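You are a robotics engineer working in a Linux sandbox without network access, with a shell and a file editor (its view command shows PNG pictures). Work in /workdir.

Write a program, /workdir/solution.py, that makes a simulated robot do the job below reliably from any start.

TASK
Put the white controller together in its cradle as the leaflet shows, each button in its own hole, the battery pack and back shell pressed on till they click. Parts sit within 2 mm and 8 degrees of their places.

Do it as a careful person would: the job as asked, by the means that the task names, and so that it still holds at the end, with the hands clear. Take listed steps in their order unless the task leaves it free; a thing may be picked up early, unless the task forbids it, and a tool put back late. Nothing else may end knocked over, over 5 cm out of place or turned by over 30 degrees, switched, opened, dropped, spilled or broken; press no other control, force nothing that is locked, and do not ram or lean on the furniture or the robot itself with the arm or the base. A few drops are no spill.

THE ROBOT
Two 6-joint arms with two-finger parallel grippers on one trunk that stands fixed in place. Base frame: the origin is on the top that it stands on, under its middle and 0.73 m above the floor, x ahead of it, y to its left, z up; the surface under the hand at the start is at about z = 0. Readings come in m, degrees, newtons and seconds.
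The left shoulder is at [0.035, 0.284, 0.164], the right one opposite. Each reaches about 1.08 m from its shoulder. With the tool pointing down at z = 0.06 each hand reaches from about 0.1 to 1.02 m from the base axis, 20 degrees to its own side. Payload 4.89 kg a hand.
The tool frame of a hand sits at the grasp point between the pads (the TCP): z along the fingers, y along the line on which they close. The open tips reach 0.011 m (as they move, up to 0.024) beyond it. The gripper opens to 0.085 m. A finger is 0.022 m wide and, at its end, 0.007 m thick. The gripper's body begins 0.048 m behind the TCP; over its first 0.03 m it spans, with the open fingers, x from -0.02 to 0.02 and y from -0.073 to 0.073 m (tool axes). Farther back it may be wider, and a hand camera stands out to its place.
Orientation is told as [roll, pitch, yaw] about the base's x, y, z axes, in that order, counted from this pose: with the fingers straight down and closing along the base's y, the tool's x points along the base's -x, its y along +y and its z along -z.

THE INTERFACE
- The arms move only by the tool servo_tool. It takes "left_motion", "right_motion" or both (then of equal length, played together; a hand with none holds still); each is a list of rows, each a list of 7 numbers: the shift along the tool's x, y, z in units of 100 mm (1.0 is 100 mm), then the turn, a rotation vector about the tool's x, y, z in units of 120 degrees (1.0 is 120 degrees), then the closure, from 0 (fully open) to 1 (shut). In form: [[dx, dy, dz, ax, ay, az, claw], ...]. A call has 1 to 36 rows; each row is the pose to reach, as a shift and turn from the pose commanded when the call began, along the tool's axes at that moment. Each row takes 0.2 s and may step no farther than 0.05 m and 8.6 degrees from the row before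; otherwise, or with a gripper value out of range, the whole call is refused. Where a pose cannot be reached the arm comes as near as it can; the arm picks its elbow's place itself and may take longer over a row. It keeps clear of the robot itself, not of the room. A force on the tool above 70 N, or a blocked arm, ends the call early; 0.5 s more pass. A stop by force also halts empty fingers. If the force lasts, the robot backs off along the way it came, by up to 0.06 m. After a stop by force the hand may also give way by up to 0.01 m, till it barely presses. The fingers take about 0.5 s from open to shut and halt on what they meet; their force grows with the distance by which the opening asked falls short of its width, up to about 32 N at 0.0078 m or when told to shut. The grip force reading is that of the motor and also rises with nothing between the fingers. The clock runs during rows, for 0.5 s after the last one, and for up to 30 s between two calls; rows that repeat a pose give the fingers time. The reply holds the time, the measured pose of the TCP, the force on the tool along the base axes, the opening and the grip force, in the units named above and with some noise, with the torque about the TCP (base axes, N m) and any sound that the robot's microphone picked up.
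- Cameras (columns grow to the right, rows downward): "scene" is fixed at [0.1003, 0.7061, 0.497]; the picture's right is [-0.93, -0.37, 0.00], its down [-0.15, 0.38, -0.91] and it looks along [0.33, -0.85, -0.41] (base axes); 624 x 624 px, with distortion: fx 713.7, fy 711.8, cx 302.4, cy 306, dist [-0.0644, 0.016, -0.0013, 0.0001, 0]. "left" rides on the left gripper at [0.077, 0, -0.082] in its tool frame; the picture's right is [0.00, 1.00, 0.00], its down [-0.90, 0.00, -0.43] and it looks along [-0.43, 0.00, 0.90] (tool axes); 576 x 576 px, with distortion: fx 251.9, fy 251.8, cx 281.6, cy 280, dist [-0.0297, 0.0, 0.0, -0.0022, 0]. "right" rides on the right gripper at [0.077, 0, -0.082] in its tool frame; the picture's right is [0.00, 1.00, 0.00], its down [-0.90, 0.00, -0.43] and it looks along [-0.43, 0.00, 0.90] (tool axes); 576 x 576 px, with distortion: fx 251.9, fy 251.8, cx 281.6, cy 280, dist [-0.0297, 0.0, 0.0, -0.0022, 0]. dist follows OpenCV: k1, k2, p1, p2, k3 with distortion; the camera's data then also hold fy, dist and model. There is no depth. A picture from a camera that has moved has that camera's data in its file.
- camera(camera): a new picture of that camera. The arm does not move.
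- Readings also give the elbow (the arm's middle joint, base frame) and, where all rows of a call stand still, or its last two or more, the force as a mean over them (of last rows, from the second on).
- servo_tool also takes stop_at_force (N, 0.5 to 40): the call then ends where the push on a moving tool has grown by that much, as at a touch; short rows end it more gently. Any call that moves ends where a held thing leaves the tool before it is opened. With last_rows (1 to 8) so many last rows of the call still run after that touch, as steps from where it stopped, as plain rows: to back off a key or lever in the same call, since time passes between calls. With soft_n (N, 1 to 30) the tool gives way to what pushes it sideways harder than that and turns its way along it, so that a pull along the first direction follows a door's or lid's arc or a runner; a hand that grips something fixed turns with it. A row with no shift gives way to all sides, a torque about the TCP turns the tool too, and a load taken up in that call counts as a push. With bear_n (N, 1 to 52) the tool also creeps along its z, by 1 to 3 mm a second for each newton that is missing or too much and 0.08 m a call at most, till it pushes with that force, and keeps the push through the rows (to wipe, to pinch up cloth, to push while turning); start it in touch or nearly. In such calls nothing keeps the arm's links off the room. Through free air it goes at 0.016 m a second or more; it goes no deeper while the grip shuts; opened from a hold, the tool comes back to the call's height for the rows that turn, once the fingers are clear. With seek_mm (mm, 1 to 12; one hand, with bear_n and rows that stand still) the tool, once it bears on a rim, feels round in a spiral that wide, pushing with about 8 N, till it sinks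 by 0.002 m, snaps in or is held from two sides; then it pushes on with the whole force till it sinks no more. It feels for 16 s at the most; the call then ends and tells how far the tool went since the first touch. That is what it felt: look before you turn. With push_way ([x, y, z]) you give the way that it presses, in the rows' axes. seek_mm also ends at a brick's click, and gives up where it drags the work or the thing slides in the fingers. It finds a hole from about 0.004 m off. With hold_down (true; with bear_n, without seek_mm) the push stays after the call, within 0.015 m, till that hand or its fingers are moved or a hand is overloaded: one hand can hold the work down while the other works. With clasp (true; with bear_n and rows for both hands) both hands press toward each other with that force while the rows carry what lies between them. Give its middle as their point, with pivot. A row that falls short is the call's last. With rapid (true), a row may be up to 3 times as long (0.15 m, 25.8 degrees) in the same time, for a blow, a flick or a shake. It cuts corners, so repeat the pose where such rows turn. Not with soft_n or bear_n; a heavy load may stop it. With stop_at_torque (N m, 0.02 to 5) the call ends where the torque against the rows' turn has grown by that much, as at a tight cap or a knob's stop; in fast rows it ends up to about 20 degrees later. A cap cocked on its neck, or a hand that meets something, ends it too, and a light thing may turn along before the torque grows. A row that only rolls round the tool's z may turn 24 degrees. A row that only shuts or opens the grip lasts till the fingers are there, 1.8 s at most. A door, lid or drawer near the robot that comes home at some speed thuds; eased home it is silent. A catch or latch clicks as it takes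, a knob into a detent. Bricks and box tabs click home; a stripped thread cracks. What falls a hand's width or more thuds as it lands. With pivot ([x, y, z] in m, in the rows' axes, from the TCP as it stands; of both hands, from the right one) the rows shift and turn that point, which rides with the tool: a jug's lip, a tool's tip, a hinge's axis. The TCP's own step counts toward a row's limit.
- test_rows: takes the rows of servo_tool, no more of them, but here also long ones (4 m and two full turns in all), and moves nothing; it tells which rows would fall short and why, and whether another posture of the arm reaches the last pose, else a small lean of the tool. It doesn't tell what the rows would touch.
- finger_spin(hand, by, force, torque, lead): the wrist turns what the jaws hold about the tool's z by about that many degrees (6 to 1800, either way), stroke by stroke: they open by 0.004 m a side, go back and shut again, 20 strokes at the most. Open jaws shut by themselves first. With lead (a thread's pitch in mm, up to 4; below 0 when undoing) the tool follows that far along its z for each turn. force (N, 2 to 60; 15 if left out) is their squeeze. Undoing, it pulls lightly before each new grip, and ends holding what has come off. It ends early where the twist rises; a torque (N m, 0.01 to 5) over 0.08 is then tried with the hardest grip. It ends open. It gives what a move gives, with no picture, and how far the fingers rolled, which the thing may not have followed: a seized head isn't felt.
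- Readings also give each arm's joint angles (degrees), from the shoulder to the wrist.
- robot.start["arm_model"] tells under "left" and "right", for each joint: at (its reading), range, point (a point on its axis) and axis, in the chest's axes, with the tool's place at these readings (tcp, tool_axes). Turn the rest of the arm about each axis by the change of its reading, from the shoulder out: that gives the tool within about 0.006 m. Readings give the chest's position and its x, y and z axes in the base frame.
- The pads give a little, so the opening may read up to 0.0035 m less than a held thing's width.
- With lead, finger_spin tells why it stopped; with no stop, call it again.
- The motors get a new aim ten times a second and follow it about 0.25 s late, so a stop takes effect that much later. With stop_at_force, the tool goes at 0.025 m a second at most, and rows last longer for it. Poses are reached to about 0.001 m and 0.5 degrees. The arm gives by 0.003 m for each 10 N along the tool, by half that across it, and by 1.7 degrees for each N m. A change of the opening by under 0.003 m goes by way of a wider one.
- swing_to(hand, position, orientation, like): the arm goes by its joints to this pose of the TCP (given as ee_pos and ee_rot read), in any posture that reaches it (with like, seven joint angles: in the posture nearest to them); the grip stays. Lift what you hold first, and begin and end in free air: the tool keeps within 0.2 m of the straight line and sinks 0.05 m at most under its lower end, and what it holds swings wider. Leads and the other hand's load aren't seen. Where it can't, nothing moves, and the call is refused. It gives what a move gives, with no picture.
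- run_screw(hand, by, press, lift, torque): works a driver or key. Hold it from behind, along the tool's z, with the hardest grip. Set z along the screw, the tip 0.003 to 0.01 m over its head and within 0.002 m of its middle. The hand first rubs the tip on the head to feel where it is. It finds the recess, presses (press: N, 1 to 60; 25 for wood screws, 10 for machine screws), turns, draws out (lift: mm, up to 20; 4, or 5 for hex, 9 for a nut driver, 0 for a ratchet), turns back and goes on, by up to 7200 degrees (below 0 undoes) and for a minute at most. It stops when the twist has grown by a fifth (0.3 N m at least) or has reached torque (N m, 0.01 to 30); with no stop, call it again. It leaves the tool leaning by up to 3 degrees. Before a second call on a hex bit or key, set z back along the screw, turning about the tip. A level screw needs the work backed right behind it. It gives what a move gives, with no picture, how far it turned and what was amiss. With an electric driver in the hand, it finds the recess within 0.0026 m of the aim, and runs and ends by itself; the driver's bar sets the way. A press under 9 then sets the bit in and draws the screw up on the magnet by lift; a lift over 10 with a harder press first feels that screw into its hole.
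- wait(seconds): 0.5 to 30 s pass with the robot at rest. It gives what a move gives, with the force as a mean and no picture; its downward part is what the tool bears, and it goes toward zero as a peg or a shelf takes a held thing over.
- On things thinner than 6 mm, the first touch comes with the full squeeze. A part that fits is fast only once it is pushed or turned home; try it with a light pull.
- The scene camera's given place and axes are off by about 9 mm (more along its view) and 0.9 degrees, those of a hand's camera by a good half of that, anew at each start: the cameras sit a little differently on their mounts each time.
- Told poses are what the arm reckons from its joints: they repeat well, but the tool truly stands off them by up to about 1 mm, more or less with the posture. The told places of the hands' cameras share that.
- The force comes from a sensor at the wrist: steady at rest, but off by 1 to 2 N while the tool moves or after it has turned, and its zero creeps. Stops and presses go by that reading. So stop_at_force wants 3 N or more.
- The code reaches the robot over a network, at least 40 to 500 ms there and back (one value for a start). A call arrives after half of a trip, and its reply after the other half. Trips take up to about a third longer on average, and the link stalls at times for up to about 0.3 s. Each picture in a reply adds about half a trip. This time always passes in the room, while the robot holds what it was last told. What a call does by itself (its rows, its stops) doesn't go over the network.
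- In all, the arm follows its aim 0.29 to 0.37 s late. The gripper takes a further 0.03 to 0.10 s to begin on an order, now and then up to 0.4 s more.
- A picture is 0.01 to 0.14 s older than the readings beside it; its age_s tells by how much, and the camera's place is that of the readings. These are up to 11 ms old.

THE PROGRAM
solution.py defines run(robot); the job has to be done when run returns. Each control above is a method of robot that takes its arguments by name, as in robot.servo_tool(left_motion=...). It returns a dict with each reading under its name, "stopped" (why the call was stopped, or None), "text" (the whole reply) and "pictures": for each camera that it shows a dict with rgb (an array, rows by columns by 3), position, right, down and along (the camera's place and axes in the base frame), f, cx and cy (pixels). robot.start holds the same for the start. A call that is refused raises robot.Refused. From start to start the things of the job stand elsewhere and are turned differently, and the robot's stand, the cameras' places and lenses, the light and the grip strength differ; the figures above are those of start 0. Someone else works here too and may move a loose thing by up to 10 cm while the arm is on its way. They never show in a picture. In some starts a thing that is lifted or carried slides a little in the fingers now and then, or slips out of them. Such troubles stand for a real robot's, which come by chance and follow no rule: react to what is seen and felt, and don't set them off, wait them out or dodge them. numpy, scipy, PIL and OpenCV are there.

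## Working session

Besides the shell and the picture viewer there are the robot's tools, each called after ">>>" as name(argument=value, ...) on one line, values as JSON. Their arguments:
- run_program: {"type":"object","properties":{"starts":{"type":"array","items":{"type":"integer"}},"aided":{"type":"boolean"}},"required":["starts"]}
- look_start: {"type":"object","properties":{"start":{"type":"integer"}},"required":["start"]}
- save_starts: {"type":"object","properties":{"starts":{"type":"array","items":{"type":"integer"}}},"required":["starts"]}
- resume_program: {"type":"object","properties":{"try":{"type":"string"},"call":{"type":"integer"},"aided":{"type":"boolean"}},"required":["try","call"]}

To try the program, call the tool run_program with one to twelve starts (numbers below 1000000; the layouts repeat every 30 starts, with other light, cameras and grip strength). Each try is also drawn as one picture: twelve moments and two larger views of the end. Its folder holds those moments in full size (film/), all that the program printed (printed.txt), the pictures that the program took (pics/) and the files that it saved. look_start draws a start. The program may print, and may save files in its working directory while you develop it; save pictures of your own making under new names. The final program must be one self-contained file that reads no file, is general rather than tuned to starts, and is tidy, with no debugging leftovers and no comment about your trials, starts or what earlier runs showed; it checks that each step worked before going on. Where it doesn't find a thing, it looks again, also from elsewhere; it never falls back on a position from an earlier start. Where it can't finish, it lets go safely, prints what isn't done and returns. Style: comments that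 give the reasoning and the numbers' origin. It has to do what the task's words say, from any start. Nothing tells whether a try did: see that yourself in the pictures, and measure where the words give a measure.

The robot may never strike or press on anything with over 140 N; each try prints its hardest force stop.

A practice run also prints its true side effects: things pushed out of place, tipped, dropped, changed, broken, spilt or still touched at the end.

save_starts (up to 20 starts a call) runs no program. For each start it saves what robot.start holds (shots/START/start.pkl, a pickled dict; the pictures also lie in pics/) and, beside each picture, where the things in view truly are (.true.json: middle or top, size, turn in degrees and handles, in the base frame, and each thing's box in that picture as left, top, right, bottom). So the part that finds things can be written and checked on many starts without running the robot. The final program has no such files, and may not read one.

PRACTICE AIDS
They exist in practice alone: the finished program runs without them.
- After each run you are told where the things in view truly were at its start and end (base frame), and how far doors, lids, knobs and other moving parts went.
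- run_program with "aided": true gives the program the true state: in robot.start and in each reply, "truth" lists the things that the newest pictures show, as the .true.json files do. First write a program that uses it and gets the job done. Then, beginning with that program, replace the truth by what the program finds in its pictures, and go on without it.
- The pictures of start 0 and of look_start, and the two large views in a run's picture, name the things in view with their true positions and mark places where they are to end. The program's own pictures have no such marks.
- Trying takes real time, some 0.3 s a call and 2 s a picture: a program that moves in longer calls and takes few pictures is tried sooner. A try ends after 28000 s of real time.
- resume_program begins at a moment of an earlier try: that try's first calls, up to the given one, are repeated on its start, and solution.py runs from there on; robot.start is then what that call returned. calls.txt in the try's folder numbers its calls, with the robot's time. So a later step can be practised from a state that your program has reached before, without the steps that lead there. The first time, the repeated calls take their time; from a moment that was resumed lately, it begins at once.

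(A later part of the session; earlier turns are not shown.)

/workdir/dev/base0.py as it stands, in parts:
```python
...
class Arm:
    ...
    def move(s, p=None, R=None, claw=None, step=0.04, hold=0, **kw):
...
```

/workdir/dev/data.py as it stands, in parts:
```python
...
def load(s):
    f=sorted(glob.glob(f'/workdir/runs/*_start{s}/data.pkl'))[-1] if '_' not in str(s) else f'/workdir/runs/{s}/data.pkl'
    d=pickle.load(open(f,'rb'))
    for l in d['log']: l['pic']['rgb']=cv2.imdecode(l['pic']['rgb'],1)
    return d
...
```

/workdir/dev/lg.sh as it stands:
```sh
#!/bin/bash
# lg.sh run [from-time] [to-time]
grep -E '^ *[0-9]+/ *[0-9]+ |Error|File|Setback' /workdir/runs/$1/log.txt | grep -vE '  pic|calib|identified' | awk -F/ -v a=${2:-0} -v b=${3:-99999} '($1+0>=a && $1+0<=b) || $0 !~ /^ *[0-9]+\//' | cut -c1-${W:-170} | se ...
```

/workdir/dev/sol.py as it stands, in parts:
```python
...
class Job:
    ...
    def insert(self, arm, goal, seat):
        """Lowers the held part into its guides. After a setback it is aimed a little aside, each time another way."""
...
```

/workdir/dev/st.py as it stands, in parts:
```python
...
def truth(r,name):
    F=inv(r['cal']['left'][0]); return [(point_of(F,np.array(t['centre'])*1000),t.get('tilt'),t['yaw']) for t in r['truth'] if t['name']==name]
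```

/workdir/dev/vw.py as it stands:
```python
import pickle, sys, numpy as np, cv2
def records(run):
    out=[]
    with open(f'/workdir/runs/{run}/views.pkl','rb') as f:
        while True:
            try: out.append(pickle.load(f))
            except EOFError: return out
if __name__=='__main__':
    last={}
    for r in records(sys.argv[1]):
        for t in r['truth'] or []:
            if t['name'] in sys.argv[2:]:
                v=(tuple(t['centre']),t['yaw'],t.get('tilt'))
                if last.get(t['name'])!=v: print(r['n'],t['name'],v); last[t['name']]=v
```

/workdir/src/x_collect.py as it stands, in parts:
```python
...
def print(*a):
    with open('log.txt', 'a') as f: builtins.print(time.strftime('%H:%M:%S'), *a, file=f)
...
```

```bash
cd /workdir && W=150 dev/lg.sh 016_start11 550 700 | head -70; cat src/x_trace.py
```

```text
 550/ 774 lower [ 0.2 -0.3 -0.24 0. 0. 0. ] [ 0. -0.3 0.3]
 554/ 781 gauged left 1.00 [0.1 0.44 0.1 ]
 554/ 781 gauged right 0.79 [-0.52 0.59 -0.34]
 554/ 781 check score 0.79 doubt 0.25 agree 0.78 rumble motor [-46.8 56. 41.5] tilt 0 yaw -89 TRUE err [-0.7 1.5 0.8] tilt 0 yaw -91.0
 554/ 781 JUDGE rumble motor 0 [0.25 0.94]
 554/ 781 === advance rumble motor
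 568/ 796 measured 2 score 0.67 rival 0.28 agree 0.93 rumble motor [-139. -0.3 8.7] tilt 0 yaw -13 TRUE err [ 0. 0.4 -0. ] tilt 0 yaw 167.0
 568/ 796 JUDGE rumble motor None [112.45 77.08]
 568/ 798 plan right w 27 costs 6.1 3.5 4.9 open 39 39 lean 0 0 seat 1
 577/ 810 recheck score 0.58 agree 0.62 [-0.52 0.46]
 581/ 814 lower [ 0.42 -0.03 0.82 -0.08 0.12 -0.01] [0.4 0.6 0.2]
 582/ 815 shut 26.70 27.00 [0.8 0.4 0.3]
 587/ 824 !!! SETBACK the rumble motor has left the fingers
 588/ 825 === seek rumble motor
 698/1027 !!! SETBACK the rumble motor is nowhere to be seen
 698/1027 === seek rumble motor


import pickle, time, traceback
np.set_printoptions(suppress=True, linewidth=200, precision=2)
_T = dict(t=0, truth=None, n=0, t0=time.time())
def trace(*a):
    with open('log.txt', 'a') as f: print('%4.0f/%4.0f' % (_T['t'], time.time() - _T['t0']), *[('%.2f' % x if isinstance(x, float) else np.array(x) if isinstance(x, (list, tuple)) else x) for x in a], file=f)
def trace_reply(arm, r):
    _T['t'] = r.get('time_s', 0)
    if r['stopped']: trace('  stopped', arm.side, r['stopped'][:90], arm.force)
    for l in r['text'].split('\n'):
        if any(w in l for w in ('heard', 'leant', 'hardest', 'left the', 'out of reach')): trace('  HEARD', l)
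def trace_view(v, bench):
    p = dict(_T['pic']); p['rgb'] = cv2.imencode('.png', p['rgb'])[1]; a = v.arm
    with open('views.pkl', 'ab') as f:
        pickle.dump(dict(n=_T['n'], side=a.side, pic=p, told=a.told, gap=a.gap, other=a.other.told, ogap=a.other.gap, truth=_T['truth'], leaflet=bench.space.leaflet,
                         cal={b.side: (b.frame, b.mount, b.white) for b in (a, a.other)}, parts=[(q.pose, q.in_hand, q.seat) for q in bench.parts],
                         loads={b.side: b.load and bench.parts.index(b.load) for b in (a, a.other)}), f)
    trace('  pic', _T['n'], a.side); _T['n'] += 1
def trace_part(text, kind, pose, bench):
    m = kind.middle(pose); F = inv(bench.rig.arms[0].frame); more = ''
    ts = [t for t in _T['truth'] or [] if t['name'] == kind.name]
    if ts:
        t = min(ts, key=lambda t: norm(point_of(F, np.array(t['centre']) * 1000) - m))
        more = 'TRUE err %s tilt %s yaw %s' % ((m - point_of(F, np.array(t['centre']) * 1000)).round(1), t.get('tilt', 0), t['yaw'])
    trace(text, kind.name, m.round(1), 'tilt %.0f yaw %.0f' % (arccos(pose[2, 2]), np.degrees(np.arctan2(-pose[1, 1], -pose[0, 1]))), more)
def trace_plan(*a):
    if len(a) > 1: a[0].why = a; return
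    take, put, cost, site = a[0].why
    trace('plan', take.arm.side, 'w %.0f' % take.width, 'costs %.1f %.1f %.1f' % (take.cost, put.cost, cost), 'open %.0f %.0f' % (take.opening, put.opening), 'lean %.0f %.0f' % (arccos(-take.tool[2, 2]), arccos(-put.tool[2, 2])), 'seat', site.seat)
class _Spy:
    def __init__(s, r): s._r = r
    def __getattr__(s, k): return getattr(s._r, k)
    def camera(s, camera):
        r = s._r.camera(camera=camera); _T['truth'] = r.get('truth'); _T['pic'] = r['pictures'][camera]; return r
    def test_rows(s, **k):
        r = s._r.test_rows(**k)
        if 'fall short' in r['text']: trace('  test_rows:', list(k), r['text'][:300].replace('\n', ' '))
        return r
_SKIP = {}
_run = run
def run(robot):
    pickle.dump({k: v for k, v in robot.start.items() if k != 'pictures'}, open('start.pkl', 'wb'))
    Job.TIME = 1700
    try:
        skip = _SKIP.get(tuple(round(v, 4) for v in robot.start['left_ee_pos'][:2]))
        if skip:
            job = Job(_Spy(robot)); todo = [k for st in STEPS[skip[0]:skip[1]] for k in st]
            STEPS[:] = STEPS[skip[0]:skip[1]]; Job.SETBACKS = 4
            try: job.assemble()
            finally: job.withdraw()
        else: _run(_Spy(robot))
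    except Exception: trace(traceback.format_exc()); print(traceback.format_exc()[-300:])
    import resource; trace('END PEAK MB', resource.getrusage(0).ru_maxrss // 1024, 'cpu', round(time.process_time()))
```

```bash
cd /workdir && W=170 dev/lg.sh 016_start18 415 470 | head -40; cat src/m3_move.py
```

```text
 418/ 648 gauged left 0.97 [ 0.3 -0.79 -0.17]
 418/ 648 gauged right 0.93 [-0.03 -1.57 0.42]
 418/ 648 check score 0.91 doubt 0.17 agree 1.00 thumb stick [-11.8 19.9 30.9] tilt 2 yaw -90 TRUE err [ 0.2 -1.1 -0.2] tilt 0 yaw -131.0
 418/ 648 JUDGE thumb stick 0 [0.62 1.73]
 418/ 648 === advance cross pad
 426/ 659 measured 2 score 0.80 rival 0.78 agree 0.75 cross pad [-16.1 330.3 14. ] tilt 65 yaw 10 TRUE err [ 0.1 -0.6 -0.1] tilt 65 yaw 143.0
 439/ 671 measured 3 score 0.83 rival 0.82 agree 1.00 cross pad [-16. 330.4 13.8] tilt 65 yaw 10 TRUE err [ 0.2 -0.5 -0.3] tilt 65 yaw 143.0
 445/ 680 measured 4 score 0.82 rival 0.76 agree 1.00 cross pad [-15.8 330.3 14. ] tilt 65 yaw 10 TRUE err [ 0.4 -0.6 -0.1] tilt 65 yaw 143.0
 445/ 680 JUDGE cross pad None [377.87 70.03]
 445/ 684 plan left w 12 costs 7.6 1.5 0.3 open 24 24 lean 50 15 seat 0
 445/ 688 test_rows: ['left_motion'] left hand would fall short: row 28, 29, 30, 31, 32, 33 (row 28: the arm would meet the robot's body; short by 0.009 m and 4.0 degre
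 445/ 689 test_rows: ['left_motion'] left hand would fall short: row 22, 23, 24, 25, 26, 27, 28 (row 22: the arm would meet the robot's body; short by 0.005 m and 5.0 d
 445/ 690 test_rows: ['left_motion'] left hand would fall short: row 22, 23, 24, 25, 26, 27, 28 (row 22: the arm would meet the robot's body; short by 0.003 m and 3.0 d
 458/ 694 test_rows: ['left_motion'] left hand would fall short: row 28, 29, 30, 31, 32, 33 (row 28: the arm would meet the robot's body; short by 0.01 m and 5.0 degree
 458/ 695 test_rows: ['left_motion'] left hand would fall short: row 22, 23, 24, 25, 26, 27, 28 (row 22: the arm would meet the robot's body; short by 0.005 m and 5.0 d
 458/ 695 test_rows: ['left_motion'] left hand would fall short: row 22, 23, 24, 25, 26, 27, 28 (row 22: the arm would meet the robot's body; short by 0.004 m and 3.0 d
 462/ 698 test_rows: ['left_motion'] left hand would fall short: row 28, 29, 30, 31, 32, 33 (row 28: the arm would meet the robot's body; short by 0.01 m and 5.0 degree
 462/ 699 test_rows: ['left_motion'] left hand would fall short: row 22, 23, 24, 25, 26, 27, 28 (row 22: the arm would meet the robot's body; short by 0.005 m and 5.0 d
 462/ 699 test_rows: ['left_motion'] left hand would fall short: row 22, 23, 24, 25, 26, 27, 28 (row 22: the arm would meet the robot's body; short by 0.004 m and 3.0 d
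 465/ 701 test_rows: ['left_motion'] left hand would fall short: row 28, 29, 30, 31, 32, 33 (row 28: the arm would meet the robot's body; short by 0.01 m and 5.0 degree
 465/ 702 test_rows: ['left_motion'] left hand would fall short: row 22, 23, 24, 25, 26, 27, 28 (row 22: the arm would meet the robot's body; short by 0.005 m and 5.0 d
 465/ 703 test_rows: ['left_motion'] left hand would fall short: row 22, 23, 24, 25, 26, 27, 28 (row 22: the arm would meet the robot's body; short by 0.004 m and 3.0 d
 465/ 703 !!! SETBACK there is no free way to the cross pad
 465/ 703 === review
 470/ 707 gauged left 0.99 [ 0.36 -1.28 -0.08]


# ------------------------------------------------------------------------ motion

def sight_poses():
    """Tool poses that have the origin in the clear part of the picture, and the way to the camera."""
    poses, outward = [], []
    # `off` is the sight line's angle from the tool's z: 25.5 is the picture's middle.
    for yaw, lean, off in product(range(0, 360, 15), (-45, -30, -15, 0, 12, 24, 36), (-2, 10, 22, 32)):
        T = turn("z", yaw) @ turn("y", -lean) @ TOOL_DOWN
        poses.append(T @ shift(*-CAMERA_MOUNT[:3, 3]))
        outward.append(-(T @ turn("y", -off))[:3, 2])
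    return np.array(poses), np.array(outward)


SIGHT_POSES, SIGHT_LINES = sight_poses()


class Rig:
    """Moves the two arms and takes their pictures."""

    def __init__(self, robot):
        self.robot = robot
        self.space = Space()
        self.arms = left, right = Arm("left", robot.start), Arm("right", robot.start)
        left.other, right.other = right, left
        self.clicks = 0  # catches heard to snap shut, less those heard to pop open
        self.time = 0.0

    @staticmethod
    def rows(arm, origin, poses):
        """The servo's rows for poses. Past half a turn, rotation vectors count on instead of flipping."""
        claw = float(np.clip(1 - arm.opening / OPEN, 0, 1))
        rows, last = [], np.zeros(3)
        for T in poses:
            step = difference(inv(origin) @ T, np.eye(4))
            last = min(step[3:], step[3:] - 360 * unit(step[3:]), key=lambda v: norm(v - last))
            rows.append([*(step[:3] / 100).tolist(), *(last / 120).tolist(), claw])
        return {arm.side + "_motion": rows}

    def run(self, arm, poses, opening=None, **options):
        """Plays poses as rows; gives the last reply, which is the one that stopped, if any did."""
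        if opening is not None:
            arm.opening = opening
        origin, poses = arm.pose, np.array(poses)
        while len(poses):
            count = np.argmax(np.r_[angle_between(poses[:36], origin) > 170, True])
            try:
                reply = self.robot.servo_tool(**self.rows(arm, origin, poses[:count]), **options)
            except self.robot.Refused as refusal:
                raise Setback(f"a move was refused: {refusal}") from refusal
            heard = "".join(text for text in reply["text"].splitlines() if text.startswith("heard"))
            self.clicks += ("snap" in heard or "click" in heard) - ("pop" in heard)
            self.time = reply["time_s"] - self.robot.start["time_s"]
            for each in self.arms:
                each.read(reply)
            trace_reply(arm, reply)
            if arm.load is not None and arm.opening == 0 and arm.gap < 3:
                raise Setback(f"the {arm.load.kind.name} has left the fingers")
            origin, poses = poses[count - 1], poses[count:]
            if reply["stopped"] or norm(arm.pose[:3, 3] - origin[:3, 3]) > 10:
                break
        return reply

    def confirmed(self, arm, poses):
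        """Where the model finds little room, the robot itself is asked whether it would get through."""
        poses = np.array(poses)
        if min(self.space.slack(arm, poses).min(), arm.gap_to_other(poses, arm.other.pose).min()) > 28:
            return True
        some = poses[np.unique(np.linspace(0, len(poses) - 1, 36).round().astype(int))]
        return "fall short" not in self.robot.test_rows(**self.rows(arm, arm.pose, some))["text"]

    def fingers(self, arm, opening):
        return self.run(arm, [arm.pose], opening)

    def slide(self, arm, goal, step=20.0, opening=None, **options):
        """A short straight move. The repeated row lets the arm, 0.35 s late, come to rest."""
        return self.run(arm, [*line(arm.pose, goal, step), goal], opening, **options)

    def lower(self, arm, goal, slow=3.0, force=5.0):
        """Down to a pose under a force stop, gently for the last mm; gives how far above it the hand ended."""
        near = shift(z=np.clip(arm.pose[2, 3] - goal[2, 3] - 1, 0, slow)) @ goal
        self.run(arm, [*line(arm.pose, near, 5.0), *line(near, goal, 1.2), goal], stop_at_force=force)
        trace('lower', difference(arm.pose, goal), arm.force)
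        return arm.pose[2, 3] - goal[2, 3]

    def trim(self, arm, goal):
        """The servo rounds its aim to a mm; asking again gets the nearest place that it can reach."""
        for _ in range(3):
            if abs(arm.pose[:2, 3] - goal[:2, 3]).max() > 0.55:
                self.run(arm, [goal, goal])

    def above(self, arm, pose, opening=None):
        """The pose, raised until the hand and its load are in free air."""
        return shift(z=max(0.0, 1.5 - self.space.aloft(pose[None], self.bulk(arm, opening))[0])) @ pose

    def rise(self, arm):
        """Straight up into free air, slowly at first. An arm that was pressing ends short, and goes on."""
        for _ in range(4):
            top = self.above(arm, arm.pose)
            height = top[2, 3] - arm.pose[2, 3]
            if height < 2.5:
                return
            clear = shift(z=min(9.0, height - 1)) @ arm.pose
            self.run(arm, [*line(arm.pose, clear, 3.0), *line(clear, top, 12.0), top])
        raise Setback(f"the {arm.side} hand does not come up")

    def bulk(self, arm, opening=None):
        """Points on the hand and on what it holds, in the tool frame."""
        hands = [arm.hand] if opening is None else [arm.hand, gripper(round(opening))]
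        points = [p for hand in hands for p in (hand.body_points, hand.fingers.corners, hand.finger_points[::6])]
        if arm.load is not None:
            # It may swivel between the pads on the way.
            points += [placed(twist([0, 0, 0, 0, swivel, 0], (0, 0, tip_reach(arm.gap))) @ arm.load.in_hand, arm.load.kind.skin)
                       for swivel in (-6, 6)]
        return np.vstack(points)

    def go(self, arm, goal, opening=None, then=()):
        """Goes to a pose, with the other arm left where it is; False if there is no way."""
        ways = self.space.ways(arm, goal, self.bulk(arm, opening), arm.other.pose)
        for way in islice(ways, 3):
            poses = [*paced(way, 45.0 if arm.load is None else 35.0), goal]
            if self.confirmed(arm, [*poses, *then]):
                reply = self.run(arm, poses, opening)
                miss = difference(goal, arm.pose)
                if reply["stopped"] or norm(miss[:3]) > 6 or norm(miss[3:]) > 3:
                    raise Setback(f"the {arm.side} arm ended {norm(miss[:3]):.0f} mm short: {reply['stopped']}")
                return True
        return False

    def make_room(self, arm, poses):
        """Takes the other arm away if it is near any of these poses."""
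        poses, rests = np.array(poses), arm.other.rests()
        now = arm.gap_to_other(poses, arm.other.pose).min()
        gaps = [min(arm.gap_to_other(poses, rest).min(), 30) for rest in rests]
        for k in np.argsort(np.negative(gaps), kind="stable") if now < 15 else ():
            if gaps[k] > now + 1 and self.go(arm.other, rests[k]):
                break

    def travel(self, arm, goal, opening=None, then=()):
        """Through free air to a pose; the other arm makes room, also for the poses that will follow."""
        self.make_room(arm, [goal, *then])
        return self.go(arm, goal, opening, then) or any(
            self.send_away(arm.other, rest) and self.go(arm, goal, opening, then) for rest in arm.other.rests())

    def send_away(self, arm, rest):
        """Takes an arm to a rest. Where the arms are crossed, the other has to leave first."""
        return self.go(arm, rest) or any(self.go(arm.other, own) and self.go(arm, rest) for own in arm.other.rests())

    def viewpoints(self, arm, targets, distance, slant, taken=(), screens=(), beside=False):
        """Yields (cost, arm, pose) that show some points, the best first and each unlike those before.

        The sight line should be `slant` from the vertical, well apart from those already taken and not
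        cut by screens. With `beside`, there must be room for the other arm where it is.
        """
        fit = abs(arccos(SIGHT_LINES[:, 2]) - slant) / 12 + arm.foreign(targets[0])
        for outward in taken:
            fit = fit + np.maximum(0, 55 - arccos(SIGHT_LINES @ outward)) / 7
        poses, costs = [], []
        for factor in (1.0, 1.2, 1.45, 1.75, 2.1):
            T = SIGHT_POSES.copy()
            T[:, :3, 3] += targets.mean(0) + SIGHT_LINES * distance * factor
            poses.append(T)
            costs.append(fit + 5 * np.log(factor) + 0.5 * np.nan_to_num(arm.effort(T), nan=99.0))
        poses, costs = np.concatenate(poses), np.concatenate(costs)
        points, waiting, given = self.bulk(arm, OPEN), [], []
        batches = np.array_split(np.argsort(costs), 60)
        for batch in batches:
            bound = np.inf if batch is batches[-1] else costs[batch[-1]]  # no later pose is cheaper
            batch = batch[self.space.aloft(poses[batch], points, 10.0) > 1]
            batch = batch[self.space.usable(arm, poses[batch], [arm.other.pose] if beside else None)]
            if len(batch):
                eyes = point_of(poses[batch], CAMERA_MOUNT[:3, 3])
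                for target in targets:
                    hidden = [solid.hides(point_of(inv(T), target), placed(inv(T), eyes), grow) for solid, T, grow in screens]
                    costs[batch] += 9 / len(targets) * np.any(hidden, 0)
                costs[batch] += np.maximum(0, 35 - self.space.slack(arm, poses[batch])) / 15
            waiting = sorted([*waiting, *batch], key=lambda k: costs[k])
            while waiting and costs[waiting[0]] <= bound:
                k = waiting.pop(0)
                if all(angle_between(poses[k], T) + norm(poses[k, :3, 3] - T[:3, 3]) / 2 > 40 for T in given):
                    given.append(poses[k])
                    yield costs[k], arm, poses[k]

    def aim(self, arms, targets, distance, slant, eyes=(), screens=(), beside=False):
        """Brings the better placed arm's camera to bear, from another side than the given eyes; gives that arm or None."""
        targets = np.atleast_2d(targets).astype(float)
        taken = [unit(eye - targets.mean(0)) for eye in eyes]
        options = [self.viewpoints(arm, targets, distance, slant, taken, screens, beside) for arm in arms]
        best = islice(merge(*options, key=lambda option: option[0]), 8)
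        return next((arm for _, arm, T in best if (self.go if beside else self.travel)(arm, T, OPEN)), None)
```

```bash
cd /workdir && cat src/m2_kin.py
```

```text
# -------------------------------------------------------------------------- arms

OPEN = 85
TOOL_DOWN = np.diag([-1.0, 1.0, -1.0, 1.0])
MIRROR = np.diag([1.0, -1.0, 1.0, 1.0])
# Link lengths, from the joints' points in robot.start["arm_model"].
SHOULDER_Z, UPPER_ARM, FOREARM, WRIST_SIDE, WRIST_OUT, WRIST_TO_TCP = 164, 425, 392, 134, 100, 242
# The joints' ranges less a margin. The fifth is also kept 25 degrees from where the
# wrist is singular, as the arm would swing round fast there.
JOINT_LOW = np.array([-165, -90, 8, -60, 25, -170])
JOINT_HIGH = np.array([165, 105, 157, 265, 155, 170])
# The hand camera on its mount, as given; each is calibrated from there.
CAMERA_MOUNT = shift(77, 0, -82) @ turn("y", -25.5) @ turn("z", 90)


def chain(a, b, radius, count):
    """Balls (x, y, z, radius) that fill a link from a to b."""
    a, b = np.asarray(a, float)[..., None, :], np.asarray(b, float)[..., None, :]
    centres = a + (b - a) * np.linspace(0, 1, count)[:, None]
    return np.concatenate([centres, np.full_like(centres[..., :1], radius)], -1)


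def ball_gap(A, B):
    """The least gap between two sets of balls, for each posture."""
    a, b = A[..., :3], B[..., :3]
    square = (a * a).sum(-1)[..., None] + (b * b).sum(-1)[..., None, :] - 2 * a @ b.swapaxes(-1, -2)
    return (np.sqrt(np.maximum(square, 0)) - A[..., 3:] - B[..., None, :, 3]).min((-1, -2))


# The trunk between the arms, in the base frame: foot, bracket and mast.
TRUNK = np.vstack([chain((0, 0, 0), (0, 0, 25), 52, 2), chain((-100, 0, 98), (62, 0, 98), 28, 7),
                   chain((0, 0, 60), (-115, 0, 550), 26, 18)])


class Arm:
    """One arm's readings and kinematics. All poses are in the work frame."""

    def __init__(self, side, start):
        self.side = side
        self.mirror = MIRROR if side == "left" else np.eye(4)  # the left arm mirrors the right
        x, y, _ = np.array(start["arm_model"][side]["point"][0]) * 1000
        self.shoulder = np.array([x, -abs(y), SHOULDER_Z])
        self.frame = np.eye(4)  # the work frame in this arm's own reckoning
        self.mount = CAMERA_MOUNT
        self.white = np.full(3, 180.0)  # how its camera shows the shell's plastic
        self.opening = OPEN  # what the fingers were last told
        self.load = None  # the part in the hand
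        self.other = None
        self.read(start)

    def read(self, reply):
        self.told = shift(*np.array(reply[self.side + "_ee_pos"]) * 1000)
        self.told[:3, :3] = Rotation.from_euler("xyz", reply[self.side + "_ee_rot"], degrees=True).as_matrix()
        self.told = self.told @ TOOL_DOWN
        self.gap = reply[self.side + "_finger_gap"] * 1000
        self.force = np.array(reply[self.side + "_contact_force"])

    @property
    def pose(self):
        return inv(self.frame) @ self.told

    @property
    def hand(self):
        return gripper(int(np.clip(round(self.gap), 0, OPEN)))

    def joints(self, poses):
        """Joint angles for tool poses, elbow up; NaN where there are none."""
        T = self.mirror @ self.frame @ poses
        x, z = T[..., :3, 0], T[..., :3, 2]
        wrist = T[..., :3, 3] - WRIST_TO_TCP * z - self.shoulder
        with np.errstate(invalid="ignore"):
            pan = np.arctan2(wrist[..., 1], wrist[..., 0]) - np.arcsin(WRIST_SIDE / norm(wrist[..., :2], axis=-1))
            ahead = np.stack([np.cos(pan), np.sin(pan), 0 * pan], -1)
            aside = np.cross((0, 0, 1), ahead)
            out = unit(np.cross(z, aside))
            end = wrist - WRIST_OUT * out
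            far, high = (end * ahead).sum(-1), end[..., 2]
            elbow = np.arccos((far ** 2 + high ** 2 - UPPER_ARM ** 2 - FOREARM ** 2) / (2 * UPPER_ARM * FOREARM))
            lift = np.arctan2(far, high) - np.arctan2(FOREARM * np.sin(elbow), UPPER_ARM + FOREARM * np.cos(elbow))
            bend = np.arctan2(out[..., 2], (out * ahead).sum(-1)) + lift + elbow
            swivel = np.arccos((z * aside).sum(-1))
            roll = np.arctan2((x * np.cross(out, z)).sum(-1), -(x * out).sum(-1))
        return np.degrees(np.stack([pan, lift, elbow, bend, swivel, roll], -1))

    def balls(self, poses):
        """Balls round the foot, the long links, the wrist and the hand, as wide as the robot keeps clear."""
        pan, lift, elbow = np.moveaxis(np.radians(self.joints(poses))[..., :3, None], -2, 0)
        T = self.mirror @ self.frame @ poses
        up = np.array([0.0, 0.0, 1.0])
        ahead = np.concatenate([np.cos(pan), np.sin(pan), 0 * pan], -1)
        aside = np.cross(up, ahead)
        a = self.shoulder + 0 * ahead
        b = a + UPPER_ARM * (np.sin(lift) * ahead + np.cos(lift) * up)
        c = b + FOREARM * (np.sin(lift + elbow) * ahead + np.cos(lift + elbow) * up)
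        wrist = point_of(T, (0, 0, -WRIST_TO_TCP))

        def on_tool(p, q, radius, count):
            return chain(point_of(T, p), point_of(T, q), radius, count)

        groups = ([chain(a * (1, 1, 0), a * (1, 1, 0.2), 78, 2), chain(a * (1, 1, 0.5), a, 64, 3)],
                  [chain(a, a + 145 * aside, 82, 5), chain(a + 138 * aside, b + 138 * aside, 64, 12),
                   chain(b + 145 * aside, b, 64, 4), chain(b + 7 * aside, c + 7 * aside, 46, 12)],
                  [chain(c - 10 * aside, c + WRIST_SIDE * aside, 46, 5), chain(c + WRIST_SIDE * aside, wrist, 47, 4)],
                  [on_tool((0, 0, -255), (0, 0, -85), 44, 6), on_tool((0, -52, -62), (0, 52, -62), 26, 4),
                   on_tool((0, -45, -12), (0, 45, -12), 26, 4), on_tool((55, 0, -120), (84, 0, -100), 28, 2)])
        back = inv(self.frame) @ self.mirror
        groups = [np.concatenate(group, -2) for group in groups]
        return [np.concatenate([placed(back, g[..., :3]), g[..., 3:]], -1) for g in groups]

    def gap_to_other(self, poses, other_pose):
        return ball_gap(np.concatenate(self.balls(poses)[1:], -2), np.concatenate(self.other.balls(other_pose)))

    def sweep(self, start, goal):
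        """Poses along the straight line, with the last joint turning evenly so that it stays in range."""
        roll = self.joints(np.array([start, goal]))[:, 5]
        axis = np.cross(start[:3, 2], goal[:3, 2])
        step = np.r_[goal[:3, 3] - start[:3, 3], unit(axis) * arccos(start[:3, 2] @ goal[:3, 2])]
        shares = np.arange(1, 13) / 12
        poses = np.array([twist(step * s, start[:3, 3]) @ start for s in shares])
        return self.rolled(poses, roll[0] + shares * (roll[1] - roll[0]))

    def rolled(self, poses, rolls):
        """The poses with the last joint at these angles; None if one is out of reach."""
        spins = (rolls - self.joints(poses)[:, 5]) * self.mirror[1, 1]
        return None if np.isnan(spins).any() else [T @ turn("z", spin) for T, spin in zip(poses, spins)]

    def rests(self):
        """Poses out of the other arm's way: beside the board, or high above it."""
        return [inv(self.frame) @ self.mirror @ shift(*self.shoulder[:2]) @ turn("z", pan)
                @ shift(far, WRIST_SIDE, high) @ self.mirror @ TOOL_DOWN
                for pan, far, high in ((0, 290, 200), (0, 330, 540), (35, 290, 640))]

    def foreign(self, point):
        """A cost for reaching over to the other arm's side."""
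        return float(np.clip(point_of(self.mirror @ self.frame, point)[1] / 60, 0, 4))

    def effort(self, poses, start=None):
        """Roughly the seconds that it takes to get to each pose."""
        start = self.pose if start is None else start
        roll = abs(self.joints(poses)[..., 5] - self.joints(start)[..., 5])
        return np.maximum(norm(poses[..., :3, 3] - start[..., :3, 3], axis=-1) / 200,
                          np.maximum(roll, angle_between(poses, start)) / 40)


def paced(poses, step, angle=8.0):
    """Rows at an even pace along a way through poses; the first pose is left out."""
    poses = np.array(poses)
    cost = np.maximum(norm(np.diff(poses[:, :3, 3], axis=0), axis=1) / step,
                      angle_between(poses[1:], poses[:-1]) / angle) + 1e-6
    total = np.r_[0, np.cumsum(cost)]
    rows = []
    for s in np.linspace(0, total[-1], int(np.ceil(total[-1])) + 1)[1:]:
        k = min(np.searchsorted(total, s), len(cost)) - 1
        share = (s - total[k]) / cost[k]
        rows.append(twist(difference(poses[k + 1], poses[k]) * share, poses[k, :3, 3]) @ poses[k])
    return np.array(rows)


# -------------------------------------------------------------------- free space

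class Relief:
    """The height of what stands on the table, in steps of 0.01 mm on a 0.5 mm grid."""

    CELL, STEP = 0.5, 0.01
    LOW, HIGH = np.array([-330, -560]), np.array([450, 560])

    def __init__(self, bodies=(), under=None):
        shape = ((self.HIGH - self.LOW) / self.CELL).astype(int)
        self.height = np.zeros(shape, np.uint16) if under is None else under.height.copy()
        self.grown = {}
        for solid, T in bodies:
            for piece, faces in zip(solid.pieces, solid.faces):
                self._raise(placed(T, piece), faces @ inv(T))

    def _cells(self, points):
        cells = np.rint((points[..., :2] - self.LOW) / self.CELL).astype(np.int32)
        return np.clip(cells, 0, np.array(self.height.shape) - 1)

    def _raise(self, corners, faces):
        cells = self._cells(corners)
        low, high = cells.min(0), cells.max(0) + 1
        cover = np.zeros(high - low, np.uint8)
        cv2.fillConvexPoly(cover, cv2.convexHull((cells - low)[:, ::-1].astype(np.int32)), 1)
        x, y = (np.arange(low[k], high[k]) * self.CELL + self.LOW[k] for k in (0, 1))
        top = np.full(cover.shape, corners[:, 2].max())
        for a, b, c, d in faces[faces[:, 2] > 0.2]:
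            top = np.minimum(top, -(a * x[:, None] + b * y + d) / c)
        patch = self.height[low[0]:high[0], low[1]:high[1]]
        np.maximum(patch, (top.clip(0) / self.STEP).round().astype(np.uint16) * cover, out=patch)

    def under(self, points, margin=0.0):
        """The greatest height within the margin of each point; for a margin below 0, the least."""
        if margin not in self.grown:
            size = 2 * round(abs(margin) / self.CELL) + 1
            around = cv2.getStructuringElement(cv2.MORPH_ELLIPSE if margin < 10 else cv2.MORPH_RECT, (size, size))
            self.grown[margin] = (cv2.erode if margin < 0 else cv2.dilate)(self.height, around)
        cells = self._cells(points)
        return self.grown[margin][cells[..., 0], cells[..., 1]] * self.STEP

    def room(self, poses, points, margin):
        """For each pose, how far the points could sink before one meets something."""
        rooms = [np.zeros(0)]
        for k in range(0, len(poses), 200):
            at = placed(poses[k:k + 200], points)
            rooms.append((at[..., 2] - self.under(at, margin)).min(-1))
        return np.concatenate(rooms)


class Space:
    """Where the arms may go. The robot keeps clear of itself but not of the room."""

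    CLEAR = 54.0  # no loose part reaches this high, wherever it may have been put
    ROOMY = 12.0
    WALLS = (400.0, 620.0)  # how far the bench's corner leaves room ahead and to the right

    def __init__(self):
        self.parts = []
        self.furnish(None)

    def furnish(self, leaflet):
        """Sets up what is fixed, given the leaflet's pose; with None, nothing of it has been found yet."""
        self.leaflet = leaflet
        self.fixtures = [] if leaflet is None else [(LEAFLET, leaflet), *((solid, np.eye(4)) for solid in FIXED)]
        self.fixed = Relief(self.fixtures)
        self.skyline = self.skyline_of = None

    def bodies(self, but=()):
        return [(part.kind.solid, part.pose) for part in self.parts if part not in but and part.pose is not None]

    def relief(self, *but):
        return Relief(self.bodies(but), self.fixed)

    def covered(self, part):
        """Whether another part lies over this one."""
        points = placed(part.pose, part.kind.skin)
        over = self.relief(part).under(points, -1.0)
        own = Relief([(part.kind.solid, part.pose)], self.fixed).under(points, 1.0)
        return (over > own + 1).sum() > 3

    def screens(self, *but):
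        """All that may hide something, as (solid, pose, grown by)."""
        return [(*fixture, -0.4) for fixture in self.fixtures] + [(*body, 0.0) for body in self.bodies(but)]

    def slack(self, arm, poses):
        """For each pose, the links' least gap to the room and the robot; below 0 if out of reach."""
        q = arm.joints(poses)
        slack = np.nan_to_num(self.ROOMY + 3 * np.minimum(q - JOINT_LOW, JOINT_HIGH - q).min(-1), nan=-99.0)
        good = slack > 0
        if good.any():
            foot, links, wrist, hand = arm.balls(poses[good])
            moving = np.concatenate([links, wrist, hand], 1)
            trunk = np.c_[placed(inv(arm.frame), TRUNK[:, :3]), TRUNK[:, 3]]
            upper = np.concatenate([links[:, 8:], wrist, hand[:, :4]], 1)  # the relief sees to the rest
            gaps = [slack[good], ball_gap(hand, np.concatenate([foot, links], 1)), ball_gap(moving, trunk),
                    ball_gap(wrist, np.concatenate([foot, links[:, :17]], 1)),
                    (upper[..., 2] - upper[..., 3]).min(1) - self.CLEAR]
            if self.leaflet is not None:
                gaps += [(LEAFLET.distance(placed(inv(self.leaflet), upper[..., :3])) - upper[..., 3]).min(1),
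                         self.WALLS[0] - (moving[..., 0] + moving[..., 3]).max(1),
                         self.WALLS[1] + (moving[..., 1] - moving[..., 3]).min(1)]
            slack[good] = np.min(gaps, 0)
        return slack

    def usable(self, arm, poses, others=None):
        """Whether each pose is well in reach, with the other arm in one of the given poses or at rest."""
        good = self.slack(arm, poses) > self.ROOMY
        if good.any():
            gaps = [arm.gap_to_other(poses[good], rest) for rest in others or arm.other.rests()]
            good[good] = np.max(gaps, 0) > self.ROOMY + 3
        return good

    def aloft(self, poses, points, margin=6.0):
        """How far the points stay above all that is known and all that may lie about."""
        tall = [(solid, T) for solid, T in self.bodies() if placed(T, solid.corners)[:, 2].max() > self.CLEAR - 3]
        if self.skyline_of != (key := [T.tobytes() for _, T in tall]):
            self.skyline, self.skyline_of = Relief(tall, self.fixed), key
        lowest = (poses[:, 2, :3] @ points.T).min(1) + poses[:, 2, 3]
        return np.minimum(self.skyline.room(poses, points, margin) - 4, lowest - self.CLEAR)

    def ways(self, arm, goal, points, other_pose):
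        """Yields ways through free air, the lowest and most direct first."""
        ends = np.array([arm.pose, goal])
        # An end that is a little tight itself must not rule out every way.
        height = min(0.0, self.aloft(ends, points).min()) - 0.5
        slack = min(5.0, self.slack(arm, ends).min() - 1)
        gaps = arm.gap_to_other(ends, other_pose)
        apart = min(self.ROOMY, gaps.min() - 1)
        for stops in self._detours(arm, *ends) if gaps[1] > -8 else ():
            stops = [ends[0], *stops, goal]
            legs = [arm.sweep(a, b) for a, b in zip(stops, stops[1:])]
            if all(legs):
                way = [ends[0]] + [T for leg in legs for T in leg]
                probe = paced(way, 12.0, 6.0)
                if (self.slack(arm, probe).min() >= slack and self.aloft(probe, points).min() >= height
                        and arm.gap_to_other(probe, other_pose).min() >= apart):
                    yield way

    @staticmethod
    def _detours(arm, start, goal):
        yield []
        for lift in (12, 30, 70, 140):
            top = min(start[2, 3], goal[2, 3]) + lift
            yield [shift(z=top - T[2, 3]) @ T for T in (start, goal) if T[2, 3] < top]
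        # Otherwise the hand is turned, upright, at a place with more room.
        random = np.random.default_rng(0)
        rolls = arm.joints(np.array([start, goal]))[:, 5]
        for _ in range(25):
            share = random.uniform(0.2, 1.0)
            roomy = point_of(inv(arm.frame) @ arm.mirror, random.uniform((230, -220, 120), (360, 0, 300)))
            stops = np.array([shift(*(T[:3, 3] + share * (roomy - T[:3, 3]))) @ TOOL_DOWN for T in (start, goal)])
            stops = arm.rolled(stops, rolls)
            if stops:
                yield stops
```

```bash
cd /workdir && grep -n "pic" runs/016_start11/log.txt | awk '$2+0>=580 && $2+0<=620' | head; cat dev/pv.py; grep -n "pic" runs/016_start11/log.txt | tail -1; grep -v "pic\|gauged" runs/016_start11/log.txt | awk '$1+0>=800' | cut -c1-170| head -30
```

```text
377: 590/ 829   pic 105 right
379: 593/ 837   pic 106 right
380: 594/ 842   pic 107 right
381: 596/ 846   pic 108 right
382: 598/ 852   pic 109 right
383: 600/ 856   pic 110 right
384: 602/ 861   pic 111 right
385: 604/ 865   pic 112 right
386: 607/ 869   pic 113 left
387: 609/ 874   pic 114 left
# pv.py RUN n1 n2 ... [-z name] : sheet of the program's pictures; -z zooms on the true place of a thing
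from st import *
from show import sheet
a=sys.argv[1:]; name=None; half=60
if '-h' in a: k=a.index('-h'); half=int(a[k+1]); del a[k:k+2]
if '-z' in a: k=a.index('-z'); name=a[k+1]; idx=int(a[k+2]) if len(a)>k+2 else 0; a=a[:k]
run=a[0]; R=records(run); ims=[]; job=state(run,R[-1])
for n in map(int,a[1:]):
    r=R[n]; im=picture(r)['rgb']
    if name:
        v=view_of(job,r); P=np.array(eval(name),float) if name[0]=='(' else truth(r,name)[idx][0]
        c=v.project(P[None])[0]; im=cv2.resize(cv2.getRectSubPix(im,(2*half,2*half),tuple(map(float,c))),(360,360),interpolation=cv2.INTER_CUBIC)
    im=np.ascontiguousarray(im[::-1,::-1]); cv2.putText(im,f"{n} {r['side']}",(3,14),0,0.5,(255,255,0),1); ims.append(im)
sheet(ims,min(len(ims),4 if name else 2),'/tmp/s.png')
969:1795/2628   pic 676 left
 809/1172 !!! SETBACK the rumble motor is nowhere to be seen
 809/1172 === seek rumble motor
 919/1350 !!! SETBACK the rumble motor is nowhere to be seen
 919/1350 === seek rumble motor
1028/1547 !!! SETBACK the rumble motor is nowhere to be seen
1028/1547 === seek rumble motor
1137/1717 !!! SETBACK the rumble motor is nowhere to be seen
1137/1717 === seek rumble motor
1246/1867 !!! SETBACK the rumble motor is nowhere to be seen
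1246/1867 === seek rumble motor
1355/1999 !!! SETBACK the rumble motor is nowhere to be seen
1355/1999 === seek rumble motor
1465/2134 !!! SETBACK the rumble motor is nowhere to be seen
1465/2134 === seek rumble motor
1575/2305 !!! SETBACK the rumble motor is nowhere to be seen
1575/2305 === seek rumble motor
1682/2467 !!! SETBACK the rumble motor is nowhere to be seen
1682/2467 === seek rumble motor
1795/2629 !!! SETBACK the rumble motor is nowhere to be seen
1802/2634 END PEAK MB 717 cpu 186
```

```bash
cd /workdir/dev && python - <<'E'
import pickle
# keep only the first 130 pictures of this long run
f=open('/workdir/runs/016_start11/views.pkl','rb'); L=[pickle.load(f) for _ in range(150)]
with open('/tmp/v.pkl','wb') as g:
    for l in L: pickle.dump(l,g)
import shutil; shutil.move('/tmp/v.pkl','/workdir/runs/016_start11/views.pkl')
E
df -h /workdir | tail -1; du -sh /workdir/runs; python pv.py 016_start11 105 106 107 108 109 110 111 112 -h 50 -z "(-35,-56,43)"; python - <<'E'
import sys; sys.path.insert(0,'/workdir/dev')
from st import *
R=records('016_start11'); print(truth(R[105],'rumble motor'),truth(R[106],'rumble motor'))
E
```

```text
/dev/vda        252G  7.5G   74G  10% /
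6.0G	/workdir/runs
[(array([-46.1 ,  54.44,  40.68]), 0, -91.0), (array([-47.92, -57.57,  42.68]), 27, 81.0)] [(array([-46.1 ,  54.44,  40.68]), 0, -91.0), (array([-47.92, -57.57,  42.68]), 27, 81.0)]
```

View /tmp/s.png

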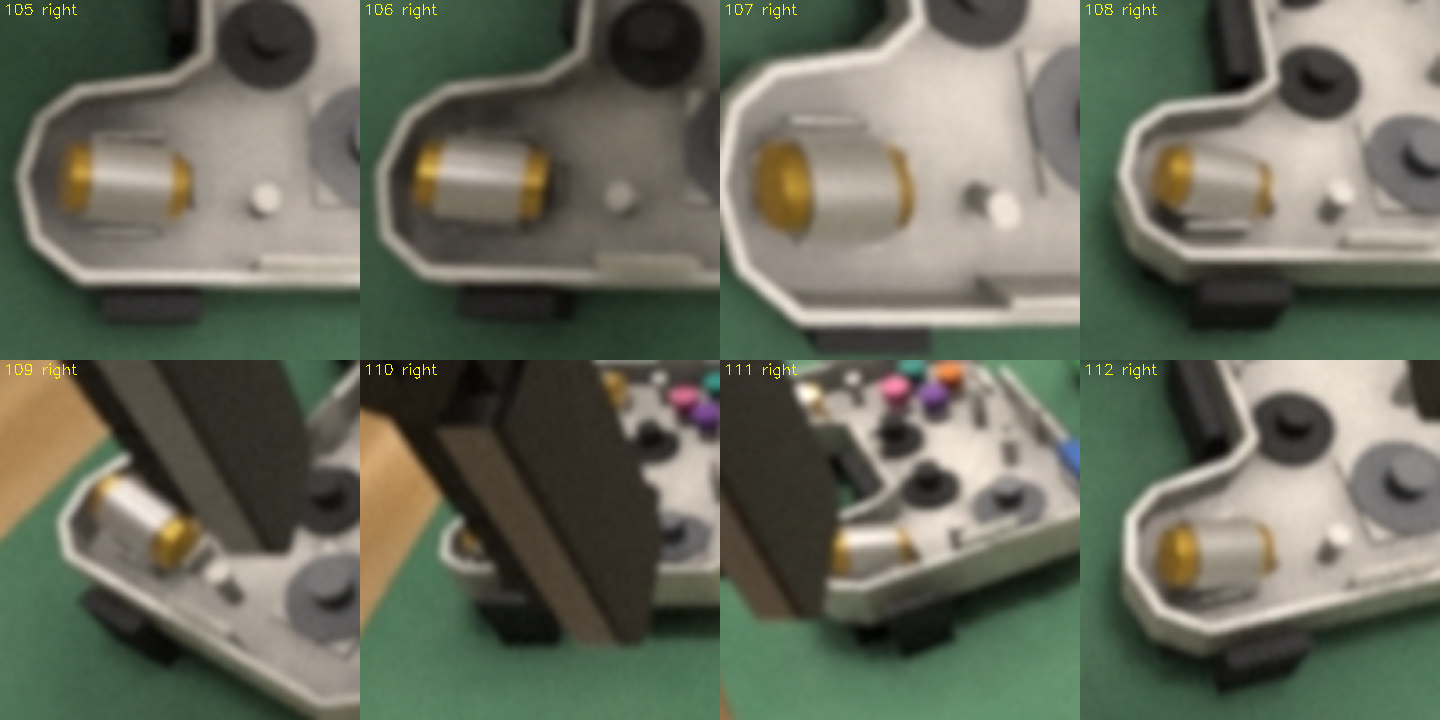

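```bash
cd /workdir/dev && cat src/../m1 2>/dev/null; cat ../src/m1_shapes.py | sed -n 1,132p; sed -n 175,289p ../src/m4_view.py | grep -n "def white_of" -A14
```

```text
# ------------------------------------------------------------------------ shapes
# Sizes of the kit, measured in calibrated close pictures. A part's own frame has
# its origin underneath it, and its axes are the work frame's when it is seated.

BOARD_TOP = 14.0
FLOOR = 32.5  # inside the front shell
RIM = 46.3
WALL = 2.1
HALF_OUTLINE = [(45.1, 70), (35.1, 78.1), (-57, 78.1), (-68.1, 70.1), (-72.1, 56),
                (-68.1, 42), (-59, 34.9), (-37, 31.9), (-29.1, 25.9)]
OUTLINE = np.array(HALF_OUTLINE + [(x, -y) for x, y in HALF_OUTLINE[::-1]])
KEY_GAP = (33, 63)  # the far wall is open between these distances from the middle
# Step 2 of the leaflet tells which button goes where. This order leaves the fingers the most room.
BUTTON_HOLES = {"teal": (11, 59), "pink": (-2, 46), "purple": (11, 33), "orange": (24, 46)}
STICK_HOLES = [(-12, 20), (-12, -20)]
CROSS_HOLE = (11, -46)


def chamfered(xs, ys, top, chamfer):
    """A box with a lead-in round its underside."""
    inward = np.array([chamfer, -chamfer])
    return np.vstack([box(xs, ys, (chamfer, top)), box(xs + inward, ys + inward, [0])])


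def along_x(piece, height):
    return placed(shift(z=height) @ turn("y", 90), piece)


def wall_runs():
    """Start and end of each straight run of the shell's wall, anticlockwise."""
    far, (inner, outer) = OUTLINE[0, 0], KEY_GAP
    runs = list(zip(OUTLINE[:-1], OUTLINE[1:]))
    runs += [((far, a), (far, b)) for a, b in ((-70, -outer), (-inner, inner), (outer, 70))]
    return np.array(runs)


def inward(a, b):
    return unit(np.array([a[1] - b[1], b[0] - a[0]]))


def shell_slab(zs):
    """The controller's outline, filled: the body and the two handles."""
    body = HALF_OUTLINE[:2] + [(-29.1, 78.1)]
    handle = [(-37, 78.1)] + HALF_OUTLINE[2:8]
    neck = [(-29.1, 78.1), (-37, 78.1)] + HALF_OUTLINE[7:]
    return [np.vstack(both_sides(prism(body, zs))), *both_sides(prism(handle, zs), prism(neck, zs))]


SHELL_WALLS = Solid(
    *[prism([a, b, a + WALL * inward(a, b), b + WALL * inward(a, b)], (30, RIM)) for a, b in wall_runs()],
    box((41.4, 43), (-12, 12), (FLOOR, 51.5)),  # tabs that guide the back shell
    box((-27, -25.4), (-5, 5), (FLOOR, 51.5)),
    *both_sides(box((-18, 4), (74.2, 76), (FLOOR, 51.5)),
                lathe((FLOOR, 3.5), (45, 3.5), at=(26, 16), sides=8),  # the board's posts and pins
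                lathe((45, 1.8), (52, 1.8), at=(26, 16), sides=8),
                lathe((FLOOR, 3.2), (45, 3.2), at=(-16, 60), sides=8)))
SHELL_FLOOR = Solid(*shell_slab((30, FLOOR)))
SHELL_RIBS = Solid(
    *[lathe((FLOOR, 7.2), (36, 7.2), at=hole, sides=12) for hole in BUTTON_HOLES.values()],
    *both_sides(box((37.6, 39.6), (36, 60), (FLOOR, 38.4)),  # behind a shoulder key
                box((-55, -39), (44.5, 46.5), (FLOOR, 41)),  # round a motor
                box((-55, -39), (65.5, 67.5), (FLOOR, 41)),
                box((-33, -31), (51, 61), (FLOOR, 40.5)),
                box((-63, -61), (51, 61), (FLOOR, 40.5))))

BOARD = Solid(box((-115, 165), (-320, 320), (0, BOARD_TOP)))
BOARD_TILES = Solid(*[box((x, x + 70), (y, y + 80), (BOARD_TOP - 1, BOARD_TOP))  # small, as the lens bends long edges
                      for x in range(-115, 165, 70) for y in range(-320, 320, 80)])
# What is fixed on the work board, all of it black: the cradle and the parts' holders.
HOLDERS = Solid(
    box((45.5, 53), (-20, 20), (BOARD_TOP, 37)),
    box((-37, -29.5), (-18, 18), (BOARD_TOP, 37)),
    *both_sides(box((-53, -28), (78.5, 86), (BOARD_TOP, 37)), box((-60, -36), (28, 74), (BOARD_TOP, 30))),
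    *[lathe((BOARD_TOP, 9.3), (19, 9.3), at=(-60, y), sides=12) for y in (135, 172.5, 210, 247.5)],
    *[lathe((BOARD_TOP, 12.5), (19, 12.5), at=(0, y), sides=12) for y in (140, 195)],
    *[box((63, 97), (y - 12.5, y + 12.5), (BOARD_TOP, 20)) for y in (142.5, 197.5)],
    box((95, 139), (-58, 58), (BOARD_TOP, 23)))
FIXED = (BOARD, HOLDERS, SHELL_FLOOR, SHELL_RIBS, SHELL_WALLS)
# An A3 sheet that leans back on a stand; the origin is the middle of its lower edge.
LEAFLET = Solid(np.vstack([box((0, 193), (-210, 210), [0]), box([140], (-210, 210), [265])]))
SHEET = Solid(*[box((0, 3), (y, y + 35), (0, 265)) @ [[1, 0, 0], [0, 1, 0], [0.53, 0, 1]] for y in range(-210, 210, 35)])

BUTTON = Solid(lathe((0, 3.5), (1.4, 4.85), (9.5, 4.85)), lathe((9.5, 6.2), (17.6, 6.2)))
STICK = Solid(lathe((0, 7.4), (1.2, 8.5), (4, 8.5)), lathe((4, 4), (9.6, 4)),
              lathe((9.6, 4.5), (14, 9.1), (18.1, 9.1)), lathe((18.1, 12.5), (19.5, 12.5)),
              lathe((19.5, 5.5), (28.1, 5.5)))
CROSS = Solid(chamfered((-11.7, 11.7), (-4, 4), 8.4, 1.1), chamfered((-4, 4), (-11.7, 11.7), 8.4, 1.1),
              lathe((8.4, 14.9), (9.7, 14.9)), lathe((9.7, 6), (18, 6)))
KEY = Solid(chamfered((-1.2, 1.2), (-17.5, 17.5), 12.7, 0.8), chamfered((1.2, 7.7), (-14.5, 14.5), 12.7, 1.2))
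MOTOR = Solid(along_x(lathe((-9.1, 9), (9.1, 9)), 9), along_x(lathe((-13.5, 7.2), (13.5, 7.2)), 9))
CIRCUIT = Solid(box((-26, 26), (-66, 66), (0, 1.6)), box((12.5, 25.5), (-7, 7), (1.6, 11)),
                *both_sides(box((-23, -21), (17.5, 24), (1.6, 5)), box((11, 13), (17.5, 24), (1.6, 5)),  # clips
                            box((-21, -15), (23.7, 25.7), (1.6, 5)), box((5, 11), (23.7, 25.7), (1.6, 5)),
                            lathe((1.6, 2.1), (1.75, 2.1), at=(20, 16), sides=8)))  # holes, as marks
BATTERY = Solid(box((-15, 15), (-23, 23), (0, 10)), *both_sides(box((-13, 13), (16.5, 19.5), (10, 10.15))))
BACK = Solid(*shell_slab((0, 14.4)), chamfered((-21, 19), (-28, 28), 9.3, 2.5) * (1, 1, -1) + (0, 0, 23.7))


def tip_reach(gap):
    """How far the finger tips reach beyond the TCP: they swing on a 57 mm link."""
    return np.sqrt(57.0 ** 2 - (gap / 2 - 5.9) ** 2) - 32.7


class Gripper:
    """The hand's shape in the tool frame, at one opening."""

    def __init__(self, gap):
        y, tip = gap / 2, tip_reach(gap)
        pad = np.vstack([box((-11, 11), (y, y + 7), (tip - 37.5, tip - 2)), box((-9, 9), (y, y + 7), [tip])])
        back = box((-8, 8), (y + 7, y + 13), (tip - 40, tip - 6))
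        links = np.vstack([box((-16, 16), (y, y + 31), [tip - 38]), box((-20, 20), (y, y + 34), [tip - 55]),
                           box((-20, 20), (8, 73), [-78]), box((-20, 20), [73], [-52])])
        palm = np.vstack([box((-20, 20), (-22, 22), [-48]), lathe((-72, 38), (-142, 38), sides=12)])
        camera = [box((64, 103), (-15, 15), (-128, -75)), box((30, 64), (-15, 15), (-135, -115))]
        self.fingers = Solid(*both_sides(pad, back))
        self.body = Solid(*both_sides(links), palm, *camera)
        self.in_sight = Solid(*both_sides(pad, back, links), palm)

    @cached_property
    def finger_points(self):
        return self.fingers.skin(2.5)

    @cached_property
    def body_points(self):
        return self.body.skin(11.0)


@lru_cache(maxsize=None)
def gripper(gap):
    return Gripper(gap)
107:def white_of(views):
108-    """The colour of the shell's well lit inside, in views that were gauged on it."""
109-    whites = []
110-    for view in views:
111-        pixels = view.rgb[(view.cover(SHELL_FLOOR, np.eye(4)) > 0) & ~view.behind_hands]
112-        if len(pixels) > 500:
113-            low, high = np.percentile(pixels[:, 1], (55, 85))
114-            whites.append(pixels[(pixels[:, 1] >= low) & (pixels[:, 1] <= high)].mean(0))
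115-    return np.mean(whites or [views[0].arm.white], 0)
```

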